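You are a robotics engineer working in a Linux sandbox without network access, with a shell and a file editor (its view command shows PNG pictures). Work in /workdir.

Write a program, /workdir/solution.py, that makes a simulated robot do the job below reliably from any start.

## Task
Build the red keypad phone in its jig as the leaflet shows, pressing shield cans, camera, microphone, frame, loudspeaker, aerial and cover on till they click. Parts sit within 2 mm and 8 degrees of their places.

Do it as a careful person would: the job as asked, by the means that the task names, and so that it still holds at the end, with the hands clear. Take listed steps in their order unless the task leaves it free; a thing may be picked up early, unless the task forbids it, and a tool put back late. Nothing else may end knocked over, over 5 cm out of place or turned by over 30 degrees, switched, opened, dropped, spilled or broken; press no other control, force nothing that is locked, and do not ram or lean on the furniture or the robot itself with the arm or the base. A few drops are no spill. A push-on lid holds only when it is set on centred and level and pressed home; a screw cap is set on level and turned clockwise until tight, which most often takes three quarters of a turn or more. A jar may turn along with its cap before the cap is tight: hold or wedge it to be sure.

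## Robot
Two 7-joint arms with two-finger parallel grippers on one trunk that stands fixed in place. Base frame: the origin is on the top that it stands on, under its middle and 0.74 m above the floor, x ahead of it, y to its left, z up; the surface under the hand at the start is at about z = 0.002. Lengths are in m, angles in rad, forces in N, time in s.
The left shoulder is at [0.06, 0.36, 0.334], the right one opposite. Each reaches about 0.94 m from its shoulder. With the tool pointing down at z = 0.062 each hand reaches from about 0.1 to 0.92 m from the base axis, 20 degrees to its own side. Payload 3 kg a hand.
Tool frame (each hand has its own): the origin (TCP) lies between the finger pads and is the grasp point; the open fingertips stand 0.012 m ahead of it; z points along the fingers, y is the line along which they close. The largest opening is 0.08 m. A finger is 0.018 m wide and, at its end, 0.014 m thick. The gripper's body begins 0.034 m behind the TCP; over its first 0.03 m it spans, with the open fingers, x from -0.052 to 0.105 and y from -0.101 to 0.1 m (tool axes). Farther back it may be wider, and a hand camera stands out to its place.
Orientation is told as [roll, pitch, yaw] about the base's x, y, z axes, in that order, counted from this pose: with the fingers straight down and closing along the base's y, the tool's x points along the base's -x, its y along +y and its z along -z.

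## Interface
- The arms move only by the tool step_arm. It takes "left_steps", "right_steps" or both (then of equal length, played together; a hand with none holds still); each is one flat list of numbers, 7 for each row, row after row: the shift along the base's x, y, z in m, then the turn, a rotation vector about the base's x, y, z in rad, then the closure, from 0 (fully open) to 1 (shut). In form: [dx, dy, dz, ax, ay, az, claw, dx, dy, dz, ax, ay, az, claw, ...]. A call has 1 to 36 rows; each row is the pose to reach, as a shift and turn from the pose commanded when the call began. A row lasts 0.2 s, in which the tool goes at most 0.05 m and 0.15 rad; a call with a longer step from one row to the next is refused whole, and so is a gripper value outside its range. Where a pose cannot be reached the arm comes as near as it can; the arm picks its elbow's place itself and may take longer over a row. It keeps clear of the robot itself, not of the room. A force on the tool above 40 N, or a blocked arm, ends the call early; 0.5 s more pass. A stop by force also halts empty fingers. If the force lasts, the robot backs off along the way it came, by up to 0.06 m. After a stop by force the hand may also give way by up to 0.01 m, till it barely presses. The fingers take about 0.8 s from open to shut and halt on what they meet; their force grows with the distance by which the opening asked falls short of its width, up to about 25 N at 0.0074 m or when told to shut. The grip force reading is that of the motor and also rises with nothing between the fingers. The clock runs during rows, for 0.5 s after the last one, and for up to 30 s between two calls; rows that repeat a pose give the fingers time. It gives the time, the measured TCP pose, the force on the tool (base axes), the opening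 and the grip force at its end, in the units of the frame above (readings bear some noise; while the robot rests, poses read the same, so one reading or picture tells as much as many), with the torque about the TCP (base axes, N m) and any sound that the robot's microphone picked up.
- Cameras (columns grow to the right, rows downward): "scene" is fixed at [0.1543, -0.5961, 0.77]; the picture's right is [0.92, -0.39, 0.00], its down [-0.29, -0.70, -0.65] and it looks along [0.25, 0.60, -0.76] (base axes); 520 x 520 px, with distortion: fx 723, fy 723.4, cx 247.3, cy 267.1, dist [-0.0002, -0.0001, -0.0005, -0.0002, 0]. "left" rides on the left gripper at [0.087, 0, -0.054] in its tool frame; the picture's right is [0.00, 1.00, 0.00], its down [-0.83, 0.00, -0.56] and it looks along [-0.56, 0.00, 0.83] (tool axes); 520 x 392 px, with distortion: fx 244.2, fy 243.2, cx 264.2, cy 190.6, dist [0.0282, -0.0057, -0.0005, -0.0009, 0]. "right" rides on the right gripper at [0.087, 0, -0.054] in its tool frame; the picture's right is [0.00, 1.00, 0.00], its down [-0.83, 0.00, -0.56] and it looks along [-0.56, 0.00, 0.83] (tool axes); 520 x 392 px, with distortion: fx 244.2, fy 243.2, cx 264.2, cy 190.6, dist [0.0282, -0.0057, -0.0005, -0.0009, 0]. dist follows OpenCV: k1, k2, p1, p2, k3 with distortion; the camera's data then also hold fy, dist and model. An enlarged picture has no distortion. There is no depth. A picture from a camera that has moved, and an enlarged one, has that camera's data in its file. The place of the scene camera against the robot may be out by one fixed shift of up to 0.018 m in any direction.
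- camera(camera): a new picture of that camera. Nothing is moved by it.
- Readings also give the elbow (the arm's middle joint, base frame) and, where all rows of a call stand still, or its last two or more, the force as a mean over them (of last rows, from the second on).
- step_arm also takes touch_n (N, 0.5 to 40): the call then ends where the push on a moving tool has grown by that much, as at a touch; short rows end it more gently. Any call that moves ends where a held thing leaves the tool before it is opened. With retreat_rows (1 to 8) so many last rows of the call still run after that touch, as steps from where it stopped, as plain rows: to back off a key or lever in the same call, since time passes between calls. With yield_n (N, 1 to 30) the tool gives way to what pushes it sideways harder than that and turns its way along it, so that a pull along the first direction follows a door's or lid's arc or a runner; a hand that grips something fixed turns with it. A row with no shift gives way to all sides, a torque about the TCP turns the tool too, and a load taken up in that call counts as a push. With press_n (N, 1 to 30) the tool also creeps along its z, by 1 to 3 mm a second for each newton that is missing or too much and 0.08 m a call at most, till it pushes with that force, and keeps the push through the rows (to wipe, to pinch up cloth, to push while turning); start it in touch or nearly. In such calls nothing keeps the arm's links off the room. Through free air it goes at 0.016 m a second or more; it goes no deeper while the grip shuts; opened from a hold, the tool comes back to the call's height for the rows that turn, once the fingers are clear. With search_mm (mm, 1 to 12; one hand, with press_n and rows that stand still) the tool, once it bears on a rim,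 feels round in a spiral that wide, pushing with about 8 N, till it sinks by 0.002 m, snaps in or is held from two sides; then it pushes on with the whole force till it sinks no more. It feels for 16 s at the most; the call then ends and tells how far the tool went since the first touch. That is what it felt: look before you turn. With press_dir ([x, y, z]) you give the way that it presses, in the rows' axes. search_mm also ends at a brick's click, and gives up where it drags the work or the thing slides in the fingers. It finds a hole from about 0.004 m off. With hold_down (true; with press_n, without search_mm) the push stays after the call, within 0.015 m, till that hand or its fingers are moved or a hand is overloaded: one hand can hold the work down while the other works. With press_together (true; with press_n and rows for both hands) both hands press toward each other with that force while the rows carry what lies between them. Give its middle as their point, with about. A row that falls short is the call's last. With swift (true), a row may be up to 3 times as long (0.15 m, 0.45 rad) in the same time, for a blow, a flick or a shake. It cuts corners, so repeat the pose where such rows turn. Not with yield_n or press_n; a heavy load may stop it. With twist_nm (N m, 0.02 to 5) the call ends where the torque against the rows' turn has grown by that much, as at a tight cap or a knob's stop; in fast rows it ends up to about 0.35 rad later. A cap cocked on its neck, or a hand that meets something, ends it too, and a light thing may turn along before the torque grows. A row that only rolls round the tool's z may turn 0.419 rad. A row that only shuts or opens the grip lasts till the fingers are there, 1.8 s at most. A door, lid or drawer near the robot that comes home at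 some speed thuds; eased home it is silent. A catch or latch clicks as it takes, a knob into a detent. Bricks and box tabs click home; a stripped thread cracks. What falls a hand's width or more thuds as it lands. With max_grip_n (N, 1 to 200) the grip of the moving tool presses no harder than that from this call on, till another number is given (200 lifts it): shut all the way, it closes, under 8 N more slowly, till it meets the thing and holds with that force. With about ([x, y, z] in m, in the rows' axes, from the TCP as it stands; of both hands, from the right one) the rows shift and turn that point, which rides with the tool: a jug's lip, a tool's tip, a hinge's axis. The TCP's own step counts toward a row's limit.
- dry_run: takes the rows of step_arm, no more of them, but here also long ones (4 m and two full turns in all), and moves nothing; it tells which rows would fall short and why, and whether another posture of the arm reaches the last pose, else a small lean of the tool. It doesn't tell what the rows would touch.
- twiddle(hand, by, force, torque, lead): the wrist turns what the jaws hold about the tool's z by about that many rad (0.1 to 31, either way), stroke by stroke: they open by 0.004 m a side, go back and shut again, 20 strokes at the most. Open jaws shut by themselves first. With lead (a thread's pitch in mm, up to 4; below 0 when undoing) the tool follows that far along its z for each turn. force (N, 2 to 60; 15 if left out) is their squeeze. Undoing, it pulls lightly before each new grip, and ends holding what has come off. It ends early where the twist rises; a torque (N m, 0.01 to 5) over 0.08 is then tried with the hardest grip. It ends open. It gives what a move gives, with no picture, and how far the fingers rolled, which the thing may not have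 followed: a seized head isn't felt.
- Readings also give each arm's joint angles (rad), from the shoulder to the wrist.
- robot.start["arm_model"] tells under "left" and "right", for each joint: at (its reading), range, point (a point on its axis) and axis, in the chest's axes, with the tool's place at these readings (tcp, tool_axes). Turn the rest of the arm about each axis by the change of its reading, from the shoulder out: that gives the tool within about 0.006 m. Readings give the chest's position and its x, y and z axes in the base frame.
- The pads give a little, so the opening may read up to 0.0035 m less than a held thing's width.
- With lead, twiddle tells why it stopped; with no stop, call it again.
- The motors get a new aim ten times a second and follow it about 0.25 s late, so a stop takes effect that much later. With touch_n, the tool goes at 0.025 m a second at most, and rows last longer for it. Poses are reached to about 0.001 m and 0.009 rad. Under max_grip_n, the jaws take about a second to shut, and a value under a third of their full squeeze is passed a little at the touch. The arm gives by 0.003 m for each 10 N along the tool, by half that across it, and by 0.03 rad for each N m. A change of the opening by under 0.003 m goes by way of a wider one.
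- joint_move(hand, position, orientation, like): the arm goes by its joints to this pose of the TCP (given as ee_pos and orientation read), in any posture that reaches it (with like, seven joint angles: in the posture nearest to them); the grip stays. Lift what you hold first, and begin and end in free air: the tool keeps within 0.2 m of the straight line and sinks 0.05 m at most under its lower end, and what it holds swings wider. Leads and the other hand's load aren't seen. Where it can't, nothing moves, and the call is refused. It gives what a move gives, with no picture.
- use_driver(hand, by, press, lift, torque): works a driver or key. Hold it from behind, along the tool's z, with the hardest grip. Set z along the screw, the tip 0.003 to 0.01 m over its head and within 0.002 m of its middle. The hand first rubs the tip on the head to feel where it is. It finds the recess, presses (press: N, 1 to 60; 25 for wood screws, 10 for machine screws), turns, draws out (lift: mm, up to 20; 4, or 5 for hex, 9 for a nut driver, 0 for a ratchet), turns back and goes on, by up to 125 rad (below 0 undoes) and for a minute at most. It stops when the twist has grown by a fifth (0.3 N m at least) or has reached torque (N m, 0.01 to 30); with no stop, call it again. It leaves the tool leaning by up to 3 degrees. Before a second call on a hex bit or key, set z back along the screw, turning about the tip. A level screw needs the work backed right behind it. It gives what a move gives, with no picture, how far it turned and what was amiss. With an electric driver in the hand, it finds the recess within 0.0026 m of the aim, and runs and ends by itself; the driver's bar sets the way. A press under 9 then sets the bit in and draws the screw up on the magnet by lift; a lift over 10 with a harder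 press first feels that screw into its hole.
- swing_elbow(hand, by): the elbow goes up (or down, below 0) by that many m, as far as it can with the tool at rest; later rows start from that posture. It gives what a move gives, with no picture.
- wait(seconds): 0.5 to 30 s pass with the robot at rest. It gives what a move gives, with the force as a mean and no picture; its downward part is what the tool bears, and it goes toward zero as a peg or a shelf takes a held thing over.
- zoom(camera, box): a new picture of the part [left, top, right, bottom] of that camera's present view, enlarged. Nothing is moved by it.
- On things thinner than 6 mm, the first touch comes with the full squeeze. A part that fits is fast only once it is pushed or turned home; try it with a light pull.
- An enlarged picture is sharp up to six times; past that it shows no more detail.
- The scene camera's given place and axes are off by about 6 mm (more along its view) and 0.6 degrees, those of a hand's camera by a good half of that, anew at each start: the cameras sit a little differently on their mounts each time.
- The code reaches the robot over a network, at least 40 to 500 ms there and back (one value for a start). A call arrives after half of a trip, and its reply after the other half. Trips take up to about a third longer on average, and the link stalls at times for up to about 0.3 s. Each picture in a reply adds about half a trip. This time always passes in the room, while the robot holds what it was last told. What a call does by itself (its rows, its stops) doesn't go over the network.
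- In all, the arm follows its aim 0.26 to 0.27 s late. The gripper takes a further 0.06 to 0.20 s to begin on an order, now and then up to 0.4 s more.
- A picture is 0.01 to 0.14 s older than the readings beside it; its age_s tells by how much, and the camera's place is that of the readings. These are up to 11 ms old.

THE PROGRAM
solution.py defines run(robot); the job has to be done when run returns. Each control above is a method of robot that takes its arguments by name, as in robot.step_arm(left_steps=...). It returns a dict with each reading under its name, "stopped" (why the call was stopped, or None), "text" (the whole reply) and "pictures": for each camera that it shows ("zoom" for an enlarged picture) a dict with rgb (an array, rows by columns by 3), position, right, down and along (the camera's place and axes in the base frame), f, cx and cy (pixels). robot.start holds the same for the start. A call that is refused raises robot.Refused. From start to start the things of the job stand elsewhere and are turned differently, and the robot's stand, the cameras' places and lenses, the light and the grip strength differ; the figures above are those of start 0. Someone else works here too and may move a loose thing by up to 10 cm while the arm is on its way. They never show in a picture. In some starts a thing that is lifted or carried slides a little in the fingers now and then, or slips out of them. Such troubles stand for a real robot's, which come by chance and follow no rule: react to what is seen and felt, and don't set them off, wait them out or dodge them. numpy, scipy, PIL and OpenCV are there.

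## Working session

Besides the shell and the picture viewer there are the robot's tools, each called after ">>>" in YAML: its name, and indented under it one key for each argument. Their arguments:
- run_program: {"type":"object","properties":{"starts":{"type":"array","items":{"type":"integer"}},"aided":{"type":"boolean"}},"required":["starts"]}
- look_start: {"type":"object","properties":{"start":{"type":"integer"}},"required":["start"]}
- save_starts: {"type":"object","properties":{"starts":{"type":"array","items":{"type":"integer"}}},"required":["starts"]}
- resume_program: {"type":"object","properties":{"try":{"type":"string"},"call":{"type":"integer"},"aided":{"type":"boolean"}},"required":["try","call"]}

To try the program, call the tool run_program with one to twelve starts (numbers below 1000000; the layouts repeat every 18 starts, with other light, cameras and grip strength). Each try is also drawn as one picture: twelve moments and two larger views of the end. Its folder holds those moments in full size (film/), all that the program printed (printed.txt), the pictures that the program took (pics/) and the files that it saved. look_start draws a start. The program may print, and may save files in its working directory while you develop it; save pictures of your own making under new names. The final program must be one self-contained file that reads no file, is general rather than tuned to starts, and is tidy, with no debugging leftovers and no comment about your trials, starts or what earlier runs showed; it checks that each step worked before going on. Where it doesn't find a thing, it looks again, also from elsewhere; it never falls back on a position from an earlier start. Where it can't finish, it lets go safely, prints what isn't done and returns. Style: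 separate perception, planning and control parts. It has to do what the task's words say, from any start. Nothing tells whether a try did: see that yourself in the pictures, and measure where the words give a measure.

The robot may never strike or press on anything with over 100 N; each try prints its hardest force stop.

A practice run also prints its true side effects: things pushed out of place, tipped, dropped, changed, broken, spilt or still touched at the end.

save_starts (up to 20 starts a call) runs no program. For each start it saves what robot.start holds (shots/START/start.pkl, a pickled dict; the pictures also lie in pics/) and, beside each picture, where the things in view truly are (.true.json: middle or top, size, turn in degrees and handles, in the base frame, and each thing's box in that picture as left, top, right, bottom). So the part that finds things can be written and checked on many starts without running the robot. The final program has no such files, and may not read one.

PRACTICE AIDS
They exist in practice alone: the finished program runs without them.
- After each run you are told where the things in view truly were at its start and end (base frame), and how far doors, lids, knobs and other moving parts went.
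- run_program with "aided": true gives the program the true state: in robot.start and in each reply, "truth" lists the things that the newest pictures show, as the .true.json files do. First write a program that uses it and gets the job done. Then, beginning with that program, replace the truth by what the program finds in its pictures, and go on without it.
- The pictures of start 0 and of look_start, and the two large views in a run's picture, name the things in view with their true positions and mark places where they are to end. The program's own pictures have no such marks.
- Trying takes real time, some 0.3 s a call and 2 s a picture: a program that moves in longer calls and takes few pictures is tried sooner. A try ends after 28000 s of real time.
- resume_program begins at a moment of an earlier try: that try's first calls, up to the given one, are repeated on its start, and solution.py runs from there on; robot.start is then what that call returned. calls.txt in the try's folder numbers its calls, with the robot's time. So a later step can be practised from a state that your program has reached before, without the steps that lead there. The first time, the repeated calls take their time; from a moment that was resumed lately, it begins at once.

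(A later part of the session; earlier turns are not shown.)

View /workdir/tmp/a.png

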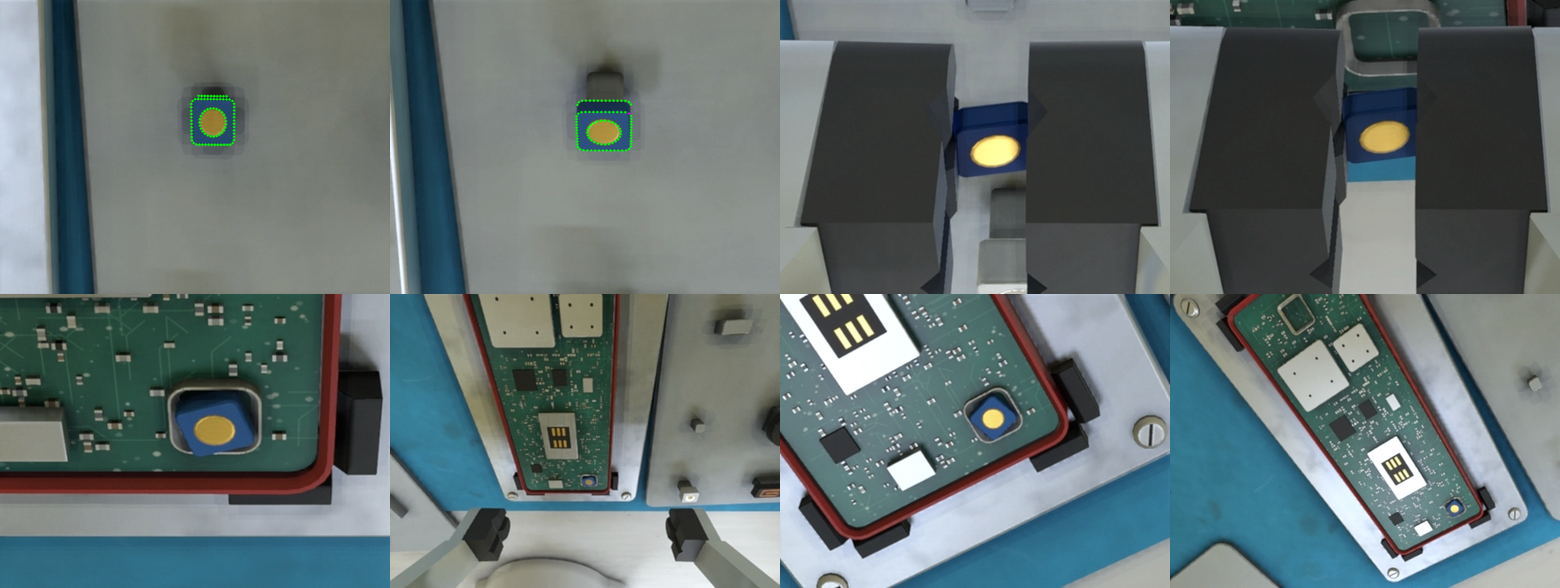

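```bash
cd /workdir; cat > tmp/t14.py <<'EOF'
import glob,re,collections,numpy as np
R=collections.defaultdict(list); H=collections.defaultdict(list)
for f in sorted(glob.glob('runs/04[0157]*/printed.txt')+glob.glob('runs/05[457]*/printed.txt')):
    last={}; h=np.zeros(6); pend=False
    for l in open(f):
        n=[float(x) for x in re.findall(r'-?\d+\.\d*(?:e-?\d+)?',l)]
        if l.startswith('   before grip'): h=np.zeros(6); pend=True
        if l.startswith('   held'): h+=n[:6]
        m=re.match(r'   RESULT (.*?) \[',l)
        if m and n[-2]*n[-1]>.35:
            last[m[1]]=n[:6]
            if pend: H[m[1]].append([*h,*n[:6]]); pend=False
    for k,v in last.items(): R[k].append(v)
np.set_printoptions(precision=1,suppress=True,linewidth=200)
for k,v in R.items():
    v=np.array(v); h=np.array(H[k])
    print('%-17s n%d max|final|'%(k,len(v)),np.abs(v).max(0),' held sd',h[:,:6].std(0),'corr yaw %.2f'%np.corrcoef(h[:,5],h[:,11])[0,1], 'first yaw sd %.1f'%h[:,11].std())
EOF
python tmp/t14.py
```

```text
front shell       n41 max|final| [0.7 0.9 0.6 0.3 0.8 0.7]  held sd [0.3 0.4 0.5 0.3 0.4 0.4] corr yaw -0.00 first yaw sd 0.2
earpiece          n40 max|final| [0.4 0.8 0.6 2.  1.1 2.2]  held sd [0.3 0.  0.6 1.4 4.3 0.9] corr yaw -0.16 first yaw sd 0.8
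display           n39 max|final| [0.3 0.4 0.6 0.5 0.3 0.7]  held sd [0.3 0.4 0.4 0.7 0.6 0.3] corr yaw 0.11 first yaw sd 0.2
keypad            n37 max|final| [0.7 0.8 0.7 0.5 0.8 1. ]  held sd [0.6 0.4 0.4 0.8 1.1 0.2] corr yaw 0.37 first yaw sd 0.3
circuit board     n36 max|final| [1.2 1.4 0.5 0.6 0.7 0.6]  held sd [0.2 0.7 0.5 0.5 0.4 0.5] corr yaw 0.15 first yaw sd 0.2
small shield can  n36 max|final| [0.2 0.2 0.3 0.6 0.9 1.6]  held sd [0.  0.4 0.3 4.1 0.2 0.3] corr yaw -0.41 first yaw sd 0.4
large shield can  n32 max|final| [0.1 0.3 0.2 0.3 0.6 0.8]  held sd [0.1 0.2 0.2 0.6 0.5 0.2] corr yaw -0.03 first yaw sd 0.2
microphone        n31 max|final| [ 0.2  0.3  0.6  5.9  3.8 18.6]  held sd [0.3 0.1 0.6 2.3 6.5 4.8] corr yaw -0.67 first yaw sd 6.0
camera            n31 max|final| [ 0.7  1.4  0.5  2.6  1.3 13.5]  held sd [0.4 0.2 0.4 2.8 2.1 6.1] corr yaw -0.34 first yaw sd 4.1
inner frame       n30 max|final| [0.7 1.1 0.6 0.6 0.5 0.6]  held sd [0.3 0.4 0.4 0.2 0.1 0.1] corr yaw 0.06 first yaw sd 0.2
aerial            n30 max|final| [0.4 1.4 5.  5.  0.5 2.8]  held sd [0.2 0.2 0.3 1.  1.7 1.2] corr yaw -0.91 first yaw sd 1.1
vibration motor   n30 max|final| [0.5 0.4 0.7 0.7 0.5 0. ]  held sd [0.  0.3 0.4 3.1 1.  0. ] corr yaw nan first yaw sd 0.0
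loudspeaker       n30 max|final| [0.2 0.2 0.3 0.6 0.4 0. ]  held sd [0.1 0.3 0.4 1.6 0.7 0. ] corr yaw nan first yaw sd 0.0
SIM card          n30 max|final| [  1.    1.3   2.1   6.2   4.6 179.3]  held sd [0.1 0.2 0.3 1.7 2.2 1. ] corr yaw -0.49 first yaw sd 0.9
torch             n27 max|final| [0.4 1.2 0.8 1.3 1.3 4.1]  held sd [0.3 0.1 0.3 2.  2.1 3. ] corr yaw -0.67 first yaw sd 2.1
earphone jack     n27 max|final| [0.6 1.1 0.9 1.7 1.5 1.8]  held sd [0.3 0.  0.3 1.9 1.5 1.3] corr yaw -0.60 first yaw sd 0.6
battery           n27 max|final| [0.5 1.  0.9 0.9 0.8 0.6]  held sd [0.4 0.6 0.4 0.5 0.3 0.3] corr yaw -0.51 first yaw sd 0.2
back cover        n27 max|final| [0.7 0.8 1.9 1.3 0.4 1. ]  held sd [0.2 0.5 0.3 0.4 0.3 0.3] corr yaw -0.27 first yaw sd 0.3
numpy/lib/_function_base_impl.py:3065: RuntimeWarning: invalid value encountered in divide
  c /= stddev[:, None]
numpy/lib/_function_base_impl.py:3066: RuntimeWarning: invalid value encountered in divide
  c /= stddev[None, :]
```

```bash
cd /workdir; grep -H "RESULT camera" runs/04[0157]*/printed.txt runs/05[457]*/printed.txt | tr -d '[]' | awk '{y=$9<0?-$9:$9; if (y>4) print}' | cut -c6-140; grep -H "RESULT aerial" runs/04[0157]*/printed.txt runs/05[457]*/printed.txt | tr -d '[]' | awk '{y=$6<0?-$6:$6; if (y>2.3) print}' | cut -c6-140;  grep -H "RESULT SIM" runs/04[0157]*/printed.txt runs/05[457]*/printed.txt | tr -d '[]' | awk '{y=$10<0?-$10:$10; if (y>4) print}' | cut -c6-140; grep -ho '"name": "\(microphone\|phone camera\|vibration motor\|round loudspeaker\)"[^}]*' shots/0/pics/*scene*.true.json | cut -c1-400
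```

```text
040_start3/printed.txt:   RESULT camera -0.19  0.2   1.45  1.58  1.07 -5.44 misfit 0.49 1.64 sup 0.79 like 1.00
040_start3/printed.txt:   RESULT camera -0.22  0.23  0.33  1.77  1.02 -5.46 misfit 0.53 0.53 sup 0.76 like 1.00
041_start6/printed.txt:   RESULT camera -0.12  0.05  1.37 0.88 0.31 6.07 misfit 0.42 1.45 sup 0.75 like 0.99
041_start6/printed.txt:   RESULT camera -0.16  0.13  0.09 1.62 0.5  6.15 misfit 0.48 0.24 sup 0.74 like 1.00
045_start1/printed.txt:   RESULT camera -0.07  0.2   1.57  1.63  0.74 -4.53 misfit 0.38 1.74 sup 0.78 like 0.98
045_start1/printed.txt:   RESULT camera -0.2   0.11  0.39  1.65  0.61 -4.58 misfit 0.43 0.56 sup 0.78 like 0.98
045_start11/printed.txt:   RESULT camera 0.14 0.14 2.16   3.44  -2.04 -15.92 misfit 0.88 2.53 sup 0.76 like 0.92
045_start11/printed.txt:   RESULT camera -0.2   0.13  0.44   2.03   0.7  -13.49 misfit 0.88 0.64 sup 0.75 like 0.97
047_start13/printed.txt:   RESULT camera 0.25 0.35 1.03  0.57 -2.45 -6.53 misfit 0.71 1.25 sup 0.73 like 0.99
047_start13/printed.txt:   RESULT camera  0.18 -0.04 -0.11 -1.6  -0.44 -6.79 misfit 0.51 0.04 sup 0.74 like 1.00
054_start19/printed.txt:   RESULT camera 0.27 0.01 1.02 -1.88 -0.04 -4.34 misfit 0.49 1.16 sup 0.76 like 0.99
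054_start19/printed.txt:   RESULT camera  0.1 -0.  -0.  -1.67 -0.23 -4.86 misfit 0.35 0.14 sup 0.76 like 0.99
054_start22/printed.txt:   RESULT camera 0.03 0.08 1.27  -1.51   0.91 -10.94 misfit 0.69 1.44 sup 0.78 like 0.99
054_start22/printed.txt:   RESULT camera -0.   -0.08 -0.17 -1.83  0.15 -9.37 misfit 0.50 -0.03 sup 0.77 like 0.99
057_start27/printed.txt:   RESULT camera -0.04 -0.5   1.14 -4.59 -0.49 -4.49 misfit 0.59 1.52 sup 0.73 like 1.00
057_start27/printed.txt:   RESULT camera  0.22  0.08 -0.02 -1.57 -0.76 -4.4  misfit 0.46 0.15 sup 0.74 like 1.00
045_start11/printed.txt:   RESULT aerial -0.11 -0.98 -5.02 -4.95 -0.02  0.03 misfit 0.82 -4.62 sup 0.67 like 0.93
047_start13/printed.txt:   RESULT aerial -1.15 -0.12  2.99 -1.42  1.31 -0.04 misfit 1.11 3.54 sup 0.70 like 0.96
055_start40/printed.txt:   RESULT SIM card  0.27  0.68 -0.19  -6.23  -4.57 179.33 misfit 24.25 0.96 sup 0.68 like 0.91
"name": "vibration motor", "centre": [0.282, -0.153, 0.015], "size": [0.01, 0.01, 0.003], "yaw": -91.0, "tilt": 0, "foot_top_z": [0.013, 0.016], "box": [202, 379, 210, 388]
"name": "phone camera", "centre": [0.327, -0.198, 0.016], "size": [0.008, 0.008, 0.006], "yaw": -91.0, "tilt": 0, "foot_top_z": [0.013, 0.019], "box": [252, 396, 261, 407]
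"name": "microphone", "centre": [0.284, -0.057, 0.014], "size": [0.007, 0.007, 0.002], "yaw": -91.0, "tilt": 0, "foot_top_z": [0.013, 0.016], "box": [177, 319, 184, 325]
"name": "round loudspeaker", "centre": [0.283, -0.103, 0.016], "size": [0.024, 0.024, 0.006], "yaw": -91.0, "tilt": 0, "foot_top_z": [0.013, 0.019], "box": [182, 341, 203, 359]
```

```bash
cd /workdir; ls; wc -l src/*.py
```

```text
__pycache__
dev
pics
runs
shots
solution.py
src
start0
surveys
tmp
   101 src/a_base.py
   266 src/b_models.py
   109 src/b_parts.py
   276 src/c_see.py
   191 src/d_find.py
   258 src/d_survey.py
    95 src/e_kin.py
   284 src/f_plan.py
   354 src/f_task.py
   297 src/g_hand.py
   475 src/h_job.py
  2706 total
```

```bash
cd /workdir; cat src/h_job.py
```

```text
# ======================================================================================
# The job
# ======================================================================================

WALLS = (425.0, 525.0)  # the far and the left wall are no nearer than this to the jig's middle
LEAFLET = 170.0  # nor is the leaflet's foot
MOST_TRIES = 16  # for each part
STEEP_VIEW, SIDE_VIEW = (205, 0.17), (115, 0.7)  # the camera's height over a thing, and its angle to the vertical


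class Builder:
    def __init__(self, robot):
        self.link, self.room, self.bench = Link(robot), Room(), Bench()
        self.arms = Arms(self.link, self.room)

    # ---------------------------------------------------------------- looking round

    def assume_room(self, far_wall, left_wall, leaflet):
        slope = LEAFLET_SLOPE * (self.room.ground[..., 0] - leaflet)
        self.room.furnish(far_wall, left_wall, np.clip(slope, 0, TALLEST))

    def overview(self, x, y):
        """A wide picture of the bench round the spot, and enlarged ones."""
        choice = station(self.arms.free(), x, y)
        if choice is None:
            raise Trouble("no hand gets to a place to look from")
        hand = self.arms.use(choice[0])
        hand.set_opening(FULL_OPENING)
        hand.go(choice[1])
        return hand.overview()

    @staticmethod
    def sheet(tiles):
        return Sheet(tiles, tiles[0].camera[:3, 3] + [10, 0, 0], np.array([220, 300]), 0.55)

    def survey(self):
        """Finds the jig, looks at the whole bench, calibrates the cameras, and finds all that lies there."""
        left, right = (hand.tool[1, 3] for hand in self.arms.hands)
        for hand in self.arms.hands:
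            hand.shift((min(0, 400 - hand.tool[0, 3]), 0, 380 - hand.tool[2, 3]))
        self.assume_room(690, max(left + 150, 530), 430)
        self.arms.choose_parking((300, (left + right) / 2))
        looks = []
        for aside in (50, -200, 250, 50):
            look = self.attempt(self.overview, 250, (left + right) / 2 + aside)
            looks += [look] if look else []
            if look and self.bench.find_jig([self.sheet(look[1])]):
                break
        else:
            raise Trouble("the jig is not to be seen")
        x, y = self.bench.jig.pose[:2, 3]
        self.assume_room(x + WALLS[0], y + WALLS[1], x + LEAFLET)
        self.arms.choose_parking((x, y))
        looks += filter(None, [self.attempt(self.overview, x + dx, y + dy) for dx, dy in STATIONS[:-1]])
        self.calibrate()
        self.bench.take_stock([self.sheet(tiles) for _, tiles in looks])
        self.bench.ground = Ground([wide for wide, _ in looks])
        heights = self.bench.ground.tall_things(self.bench.things(), self.room.ground)
        self.room.furnish(x + WALLS[0], y + WALLS[1], heights)
        return True

    def look_at_jig(self, hand, T):
        self.arms.use(hand).go(T)
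        if not len(hand.eye.blues):
            hand.zoom(PICTURE / 2, 1)
        return hand.look(self.bench.jig.pose[:3, 3] + 10 * UP, 75)

    def calibrate(self):
        """Calibrates the cameras on the jig. A hand that hardly gets round the jig is kept for need."""
        jig = self.bench.jig
        rounds = {hand: calibration_poses(hand, jig) for hand in self.arms.free()}
        enough = min(9, max(map(len, rounds.values())))
        for hand in sorted(rounds, key=lambda hand: hand.reluctance):
            poses = rounds[hand] if len(rounds[hand]) >= enough or self.arms.unfit else []
            views = list(filter(None, [self.attempt(self.look_at_jig, hand, T) for T in poses]))
            result = calibrate(jig.model, jig.pose, views) if len(views) > 2 else None
            log("calibrated", hand.side, len(views), result and (desc(result.pose), "sup %.2f" % result.support), (inverse(NOMINAL_MOUNT) @ hand.eye.mount)[:3, 3], 1000 * rotvec(inverse(NOMINAL_MOUNT) @ hand.eye.mount), "%.4f" % hand.eye.focal_gain, np.std(hand.eye.differences or [[0]], axis=0)[:3])
            keep("calibration_" + hand.side, views, jig=jig.pose)
            if result and result.support > 0.5:
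                jig.pose = result.pose
            else:
                self.arms.unfit.append(hand)
                hand.reluctance += 20

    def search(self, part):
        """Takes the next lead for a part that is not where it was thought to be, or looks for new ones."""
        if part.leads:
            part.pose = part.leads.pop(0)
            return
        middle = self.bench.jig.pose[:2, 3]
        near = middle if part.pose is None else part.pose[:2, 3]
        sheets = []
        for spot in sorted(middle + np.array(STATIONS), key=lambda spot: np.linalg.norm(spot - near)):
            look = self.attempt(self.overview, *spot)
            if look:
                sheets.insert(0, self.sheet(look[1]))
                if self.bench.find_part(part, sheets[:1], 0.5):
                    return
        if not self.bench.find_part(part, sheets, 0.2):
            raise Trouble(f"the {part.name} is not to be seen")

    # ---------------------------------------------------------------- measuring

    @staticmethod
    def look_from(hand, point, yaw, height, slant, unlike=None):
        T = vantage(hand, point, yaw, height, slant, unlike)
        if T is None:
            raise Trouble(f"the {hand.side} hand cannot look there")
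        hand.go(T)

    @staticmethod
    def look_at(hand, part, T, spare=3.0):
        return hand.look(apply(T, (0, 0, part.model.size[2] / 2)), min(1.1 * part.model.radius + spare, 70 + spare))

    def update(self, part, hand):
        """Corrects a loose part's pose by a look from where the hand is."""
        merit, T = locate(part.model, part.pose, self.look_at(hand, part, part.pose, 14))
        log("   neighbour", part.name, "%.2f" % merit, desc(inverse(part.pose) @ T))
        if merit > 0.25:
            part.pose = T

    def pin_down(self, part, hand, yaw):
        """Measures a loose part from two sides. Returns the pictures; None if they do not show it clearly."""
        model, thought = part.model, part.pose
        yaw += (0, 1.6, -1.6)[part.misses % 3]
        hand.set_opening(FULL_OPENING)
        self.look_from(hand, thought[:3, 3], yaw, STEEP_VIEW[0], max(STEEP_VIEW[1], model.radius / 260))
        views = [self.look_at(hand, part, thought, 14)]
        merit, T = locate(model, thought, views[0])
        log("   steep %.2f" % merit, desc(inverse(thought) @ T))
        keep("steep_" + part.name, views[:merit < 0.3], T=thought)
        score = 0.0
        if merit > 0.12:
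            for other in self.bench.close_to(part, T):
                self.update(other, hand)
            self.look_from(hand, T[:3, 3], yaw, *SIDE_VIEW, unlike=views[0])
            views.append(self.look_at(hand, part, T, 10))
            cover = self.bench.neighbours(part, T)
            result = measure(model, T, views, cover)
            score = result.score
            log("   found", desc(result.pose), "sup %.2f like %.2f" % (result.support, result.likeness))
            keep("found_" + part.name, views, T=T, result=result.pose)
            if score > 0.6 - 0.07 * part.doubts:
                levels = part.rest, np.median(self.bench.heights_under(part, result.pose))
                part.pose = model.turned_to(laid_flat(model, result.pose, views, levels, cover), yaw_of(thought))
                part.misses, part.doubts, part.leads = 0, 0, []
                return views
        part.misses += 1
        part.doubts = (part.doubts + 1) % 3 if score > 0.25 + 0.15 * part.doubts else 0
        if not part.doubts:
            self.search(part)
        return None

    def inspect(self, part):
        """Measures a part that has been let go at its place, and the parts that carry it. False if it is not there."""
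        hand, looks = self.arms.working, []
        hand.rise()
        hand.set_opening(FULL_OPENING)
        for height, slant in (SIDE_VIEW, STEEP_VIEW):
            if looks or apart(hand.tool, part.place) > 45 or hand.tool[2, 3] > TRAVEL_HEIGHT + 10:
                self.look_from(hand, part.place[:3, 3], hand.yaw, height, slant, looks[0][0] if looks else None)
            looks.append([self.look_at(hand, part, part.place, 6)])
            if part.model.radius < 60:
                looks[-1].append(hand.look(raised(self.bench.jig.pose, 20)[:3, 3], 62))
        keep("set_" + part.name, [*looks[0], *looks[1]], place=part.place, cover=[(p.name, p.pose) for p in self.bench.parts if p.fitted])
        part.pose = part.place
        self.bench.measure_hosts(part, looks)
        result = measure(part.model, part.place, [looks[1][0], looks[0][0]], self.bench.neighbours(part, part.place))
        part.pose = result.pose if result.score > 0.35 else part.place
        log("   RESULT", part.name, (inverse(part.place) @ part.model.turned_to(result.pose, yaw_of(part.place)))[:3, 3], np.degrees(rotvec(inverse(part.place) @ part.model.turned_to(result.pose, yaw_of(part.place)))), "misfit %.2f %.2f" % misfit(part), "sup %.2f like %.2f" % (result.support, result.likeness))
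        return result.score > 0.35

    def in_hand(self, hand, part, held):
        """The part's pose in the tool's frame."""
        view = self.look_at(hand, part, hand.tool @ held)
        result = measure_held(part.model, view, held)
        log("   held", (inverse(held) @ result.pose)[:3, 3], np.degrees(rotvec(inverse(held) @ result.pose)), "sup %.2f" % result.support, "w %.2f" % hand.opening)
        keep("held_" + part.name, [view], held=held, result=result.pose)
        return result.pose

    # ---------------------------------------------------------------- handling

    def pick(self, part, grasp):
        """Grips and lifts the part; returns its pose in the tool's frame."""
        hand, tool = grasp.hand, grasp.tool_at(part.pose)
        part.failed_grasps.append(tool)
        hand.go(hover(tool), tool, then=grasp.onward)
        hand.set_opening(grasp.opening)
        hand.move_near(backed(tool, 8))
        if not hand.settle(raised(tool, 1.3 * grasp.grounded), 0.6, 0.3 if 2 < part.model.patches[0].z < 4.2 else 0.6):
            raise Trouble(f"the fingers meet something beside the {part.name}")
        if grasp.grounded:
            hand.touch_down(1)
        view = self.look_at(hand, part, part.pose)
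        cover = self.bench.neighbours(part, part.pose)
        last = fit(part.model, part.pose, [view], 1.5, LEVEL, cover, part.pose)
        log("   before grip", (inverse(part.pose) @ last.pose)[:3, 3], "sup %.2f" % last.support, "F %.1f" % hand.push)
        if last.support < 0.4 or apart(last.pose, part.pose) > 1.6:
            keep("moved_" + part.name, [view], T=part.pose)
            raise Trouble(f"the {part.name} has moved")
        lying = last.pose
        held = inverse(grasp.hold) if grasp.opening > 80 else inverse(view.tool) @ lying @ flat(0, 0, 0, grasp.turn)
        hand.set_opening(grasp.width - grasp.squeeze, rows=8)
        hand.move_near(backed(hand.tool, 10))
        if not hand.holds(grasp.width, grasp.squeeze):
            raise Trouble(f"the {part.name} is not in the fingers")
        if part.tray and lying[2, 3] > 10 and not covers(self.bench.jig.model, self.bench.jig.pose, lying[:3, 3]):
            self.bench.stands.append((part.model, at_height(levelled(lying), 13.3 - part.model.size[2])))
        return held

    def lay(self, part, grasp, held, goal):
        """Carries the part to the goal and lets it go."""
        hand, things = grasp.hand, self.bench.things(but=[part])

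        def release():
            return release_pose(part, grasp, held, goal, things, self.bench.ground)

        load = np.vstack([part.model.rim(held)[::4], finger_points(grasp.width, grasp.width)[::40]])
        hand.planner.carry(load, carrying_height(things, load, (hand.tool, release())))
        try:
            hand.rise()
            held = self.in_hand(hand, part, held)
            hand.go(hover(release(), hand.planner.floor), release(), hover(release()))
            hand.move_near(raised(release(), 5))
            held = self.in_hand(hand, part, held)
            if not any(hand.settle(raised(release(), spare), 0.3, 0.5) for spare in (0, 1.2, 2.4)):
                raise Trouble(f"the {part.name} meets something")
            log("   release at", (inverse(goal) @ release() @ held)[:3, 3], "F %.1f" % hand.push)
        finally:
            part.pose = hand.tool @ held @ flat(0, 0, 0, -grasp.turn)
        hand.set_opening(grasp.width + SPARE - 1)
        hand.planner.carry()
        hand.move_near(raised(hand.tool, 12))

    def carry(self, part, grasp, goal):
        """Takes the part to the goal. If that fails while it is still in the fingers, it is laid back."""
        origin = part.pose @ flat(0, 0, 0, grasp.turn)
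        held = self.pick(part, grasp)
        part.clicked = False
        self.link.has_heard("snap")
        try:
            self.lay(part, grasp, held, goal)
        except Trouble:
            if grasp.hand.holds(grasp.width, grasp.squeeze):
                self.lay(part, grasp, held, origin)
            else:
                part.placed = misfit(part)[0] < 3
                self.bench.drop(part)
            raise
        part.failed_grasps.pop()

    def plan(self, part, goal, leaning=False):
        things = self.bench.things(but=[part])
        self.room.strew(things, self.bench.ground)
        return best_grasp(part, part.pose, goal, self.arms.free(), things, self.bench.ground, leaning)

    def plan_aside(self, part):
        """A grasp and a free place on the mat from which the part can be fitted."""
        things, ground, tried = self.bench.things(but=[part]), self.bench.ground, []
        if self.plan(part, None, leaning=True):
            for goal in free_places(part, part.place, self.bench.things(), ground, self.room):
                if len(tried) > 24:
                    break
                if all(apart(goal, T) > 50 or abs(wrap(yaw_of(goal) - yaw_of(T))) > 1 for T in tried):
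                    tried.append(goal)
                    onward = best_grasp(part, goal, part.place, self.arms.free(), things, ground)
                    grasp = onward and self.plan(part, goal, leaning=True)
                    if grasp:
                        return grasp, goal
        return None, None

    def move(self, part, aside=False):
        """Takes the part to its place, or else to the mat. Tells whether it has gone to its place."""
        views, seen_by = None, []
        for _ in range(10):
            if part.pose is None:
                self.search(part)
            if views and part.clicked and lies_in_place(part):
                return True
            grasp, goal = None if aside else self.plan(part, part.mouth), part.mouth
            direct = grasp is not None
            if views and not direct and not aside and self.draw_out(part):
                return False
            if not direct:
                grasp, goal = self.plan_aside(part)
            log("  plan", part.name, desc(part.pose), "direct" if direct else "aside", grasp and (grasp.hand.side, grasp.grip.axis, "cost %.1f open %.0f turn %.0f" % (grasp.cost, grasp.opening, np.degrees(grasp.turn)), desc(grasp.hold @ grasp.skew @ FINGERS_DOWN)))
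            if views and not grasp:
                return self.shove(part)
            if views and grasp.hand.eye in seen_by:
                self.arms.use(grasp.hand)
                self.carry(part, grasp, goal)
                return direct
            views = self.pin_down(part, *self.onlooker(part, grasp))
            seen_by = [*seen_by, views[0].eye] if views else []
        raise Trouble(f"the {part.name} cannot be pinned down")

    def onlooker(self, part, grasp):
        """The hand that is to measure the part, and its yaw."""
        if grasp:
            return self.arms.use(grasp.hand), yaw_of(grasp.tool_at(part.pose) @ FINGERS_DOWN)
        options = [(hand.reluctance, hand, vantage(hand, part.pose[:3, 3], 0.0, *SIDE_VIEW)) for hand in self.arms.free()]
        choice = cheapest([option for option in options if option[2] is not None])
        if choice is None:
            raise Trouble(f"the {part.name} is out of reach")
        return self.arms.use(choice[0]), yaw_of(choice[1] @ FINGERS_DOWN)

    def reach_for(self, choice, opening=0.0):
        """Brings the chosen hand along its way."""
        if choice is None:
            raise Trouble("no hand gets there")
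        hand, *poses = choice
        self.arms.use(hand).go(*poses)
        hand.set_opening(opening)
        for T in poses[1:]:
            hand.move_near(T)
        return hand

    def touch(self, part, spot, axis):
        """Brings a hand's shut fingers just over a spot on the part."""
        things = self.bench.things(but=[part])
        return self.reach_for(fingertip_on(self.arms.free(), spot, axis, things, self.bench.ground))

    def shove(self, part):
        """Shifts a part that cannot be gripped where it lies. Tells whether it has gone to its place."""
        if lies_near_place(part):
            self.nudge(part)
            return True
        things = self.bench.things(but=[part])
        goal = roomier_place(part, things, self.bench.ground)
        if goal is not None and not np.allclose(goal, levelled(part.pose), atol=0.05):
            log("  slide to", desc(goal))
            self.slide(part, goal)
            return False
        raise Trouble(f"there is no way to grip the {part.name}")

    def draw_out(self, part):
        """Gets a part away from an arm's base, with its tray if it stands on one. False if there is no way to."""
        hands, tray = self.arms.free(), part.tray
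        away = from_base(hands, part.pose)
        if np.linalg.norm(away) > NEAR_BASE:
            return False
        if self.bench.stands_on_tray(part):
            return not tray.hauled and self.haul(tray, unit(away))
        choice = raking(part, hands, self.bench.things(but=[part]), self.bench.ground)
        log("  rake", choice and (choice[0].side, desc(choice[-1] @ FINGERS_DOWN)))
        if choice:
            self.rake(part, choice)
        return bool(choice)

    def rake(self, part, choice):
        """Sets one open finger down beside the part, and pushes it by closing the fingers."""
        hand, _, outside, T = choice
        along = unit((T[:3, 3] - part.pose[:3, 3]) @ T[:3, 1] * T[:3, 1])
        try:
            self.reach_for(choice, FULL_OPENING).touch_down(1)
            hand.set_opening(2 * part.model.radius + 6, rows=16)
            hand.set_opening(2 * part.model.radius + 14)
            part.pose = shifted(part.pose, (FULL_OPENING / 2 - part.model.radius - 6) * along)
        finally:
            if hand.tool[2, 3] < outside[2, 3] + 1:
                hand.shift((0, 0, 5), pace=3)
                hand.shift((outside - T)[:3, 3], pace=6)

    def haul(self, tray, away):
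        """Draws the tray out by one of its empty pedestals. False if there is no way to."""
        stands = [(model, T) for model, T in self.bench.stands if model.radius < 20 and covers(tray.model, tray.pose, T[:3, 3])]
        choice, shift = hauling(tray, stands, away, self.arms.free(), self.bench.things(but=[tray]), self.bench.ground)
        log("  haul", choice and (choice[0].side, desc(choice[-1] @ FINGERS_DOWN)), shift)
        if choice:
            tray.hauled = True
            hand = self.reach_for(choice, 28)
            hand.set_opening(0, rows=8)
            log("   pedestal", hand.opening)
            before = hand.tool
            hand.shift(shift, pace=2)
            self.bench.move_with_load(tray, shifted(tray.pose, (hand.tool - before)[:3, 3] * [1, 1, 0]))
            hand.set_opening(28)
            hand.shift((0, 0, 15), pace=5)
        return bool(choice)

    def slide(self, part, goal, wiggle=0.0):
        """Slides the part to the goal under the shut fingers."""
        start = levelled(part.pose)
        spot = part.press.spot if part.press else (0, 0, part.model.size[2])
        hand = self.touch(part, start @ pose(spot), np.argmax(part.model.size[:2]))
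        hand.drag((goal[:3, 3] - start[:3, 3]) * [1, 1, 0], wrap(yaw_of(goal) - yaw_of(start)), wiggle)
        part.pose = goal

    def nudge(self, part):
        """Eases a part that lies on the rim of its pocket into it."""
        part.pose = part.model.turned_to(part.pose, yaw_of(part.place))
        part.nudges, part.presses = part.nudges + 1, 0
        self.slide(part, part.place, wiggle=0.8)

    def press(self, part):
        """Presses the part home with the shut fingers, harder each time. Tells whether it has been heard to click."""
        spot = part.place @ pose(part.press.spot)
        spot = raised(spot, CLICK_RISE + max(0, depth_in(self.bench.laid_after(part), self.bench.ground, spot[None, :3, 3])))
        hand = self.touch(part, spot, part.press.axis)
        clicked = hand.press(part.press.force * (1 + part.presses / 2))
        hand.shift((0, 0, 8), pace=4)
        return clicked

    def seat(self, part):
        """Checks a part that was let go at its place. Tells whether it lies well; if not, it is eased in or given up."""
        seen = self.inspect(part)
        if seen and lies_in_place(part) and part.presses < 2:
            return True
        part.placed = seen and lies_near_place(part) and part.nudges % 3 < 2
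        if part.placed:
            self.nudge(part)
        else:
            part.nudges += seen
            print(f"the {part.name} has not gone into its place")
        return False

    def click(self, part):
        """Presses a part that lies in the mouth of its pocket till it clicks. Tells whether it has."""
        part.clicked = part.clicked or self.link.has_heard("snap")
        if not part.clicked and self.seat(part):
            part.clicked = self.link.has_heard("snap") or self.press(part)
            part.presses = 0 if part.clicked else part.presses + 1
            if not part.clicked:
                print(f"the {part.name} has not clicked")
        return part.clicked

    def install(self, part):
        """One try at getting the part into its place."""
        if part.pose is None:
            self.search(part)
        blocker = self.bench.blocker(part)
        if blocker:
            self.move(blocker, aside=True)
            return
        if not part.placed:
            part.placed, part.presses = self.move(part), 0
        if part.placed and (not part.press or self.click(part)) and self.seat(part):
            if part.press and (part.shaken or misfit(part)[1] > CLICK_RISE - 0.3):
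                self.press(part)
            part.fitted, part.shaken = True, False
            part.pose = at_height(levelled(part.pose), part.place[2, 3])

    def attempt(self, step, *arguments):
        """Runs a step. If it runs into trouble, the hands let go and the result is None."""
        try:
            return step(*arguments)
        except Trouble as trouble:
            print(trouble)
            for hand in self.arms.hands:
                hand.let_go()
            return None

    def build(self):
        while self.bench.loose() and self.bench.loose()[0].tries < MOST_TRIES:
            part = self.bench.loose()[0]
            part.tries += 1
            log("==", part.name, "clock", self.link.reply["clock"])
            self.attempt(self.install, part)
            if self.link.has_knocked(self.bench.jig.pose[:3, 3], 170) | self.link.has_heard("pop"):
                print("the phone has been shaken")
                self.bench.shake()

    def finish(self):
        for hand in self.arms.hands:
            self.attempt(self.arms.park, hand)
        missing = [part.name for part in self.bench.loose()]
        print("Not fitted: " + ", ".join(missing) if missing else "The phone is built.")
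        log("clock", self.link.reply["clock"])


def run(robot):
    builder = Builder(robot)
    if builder.attempt(builder.survey):
        builder.build()
    builder.finish()
```

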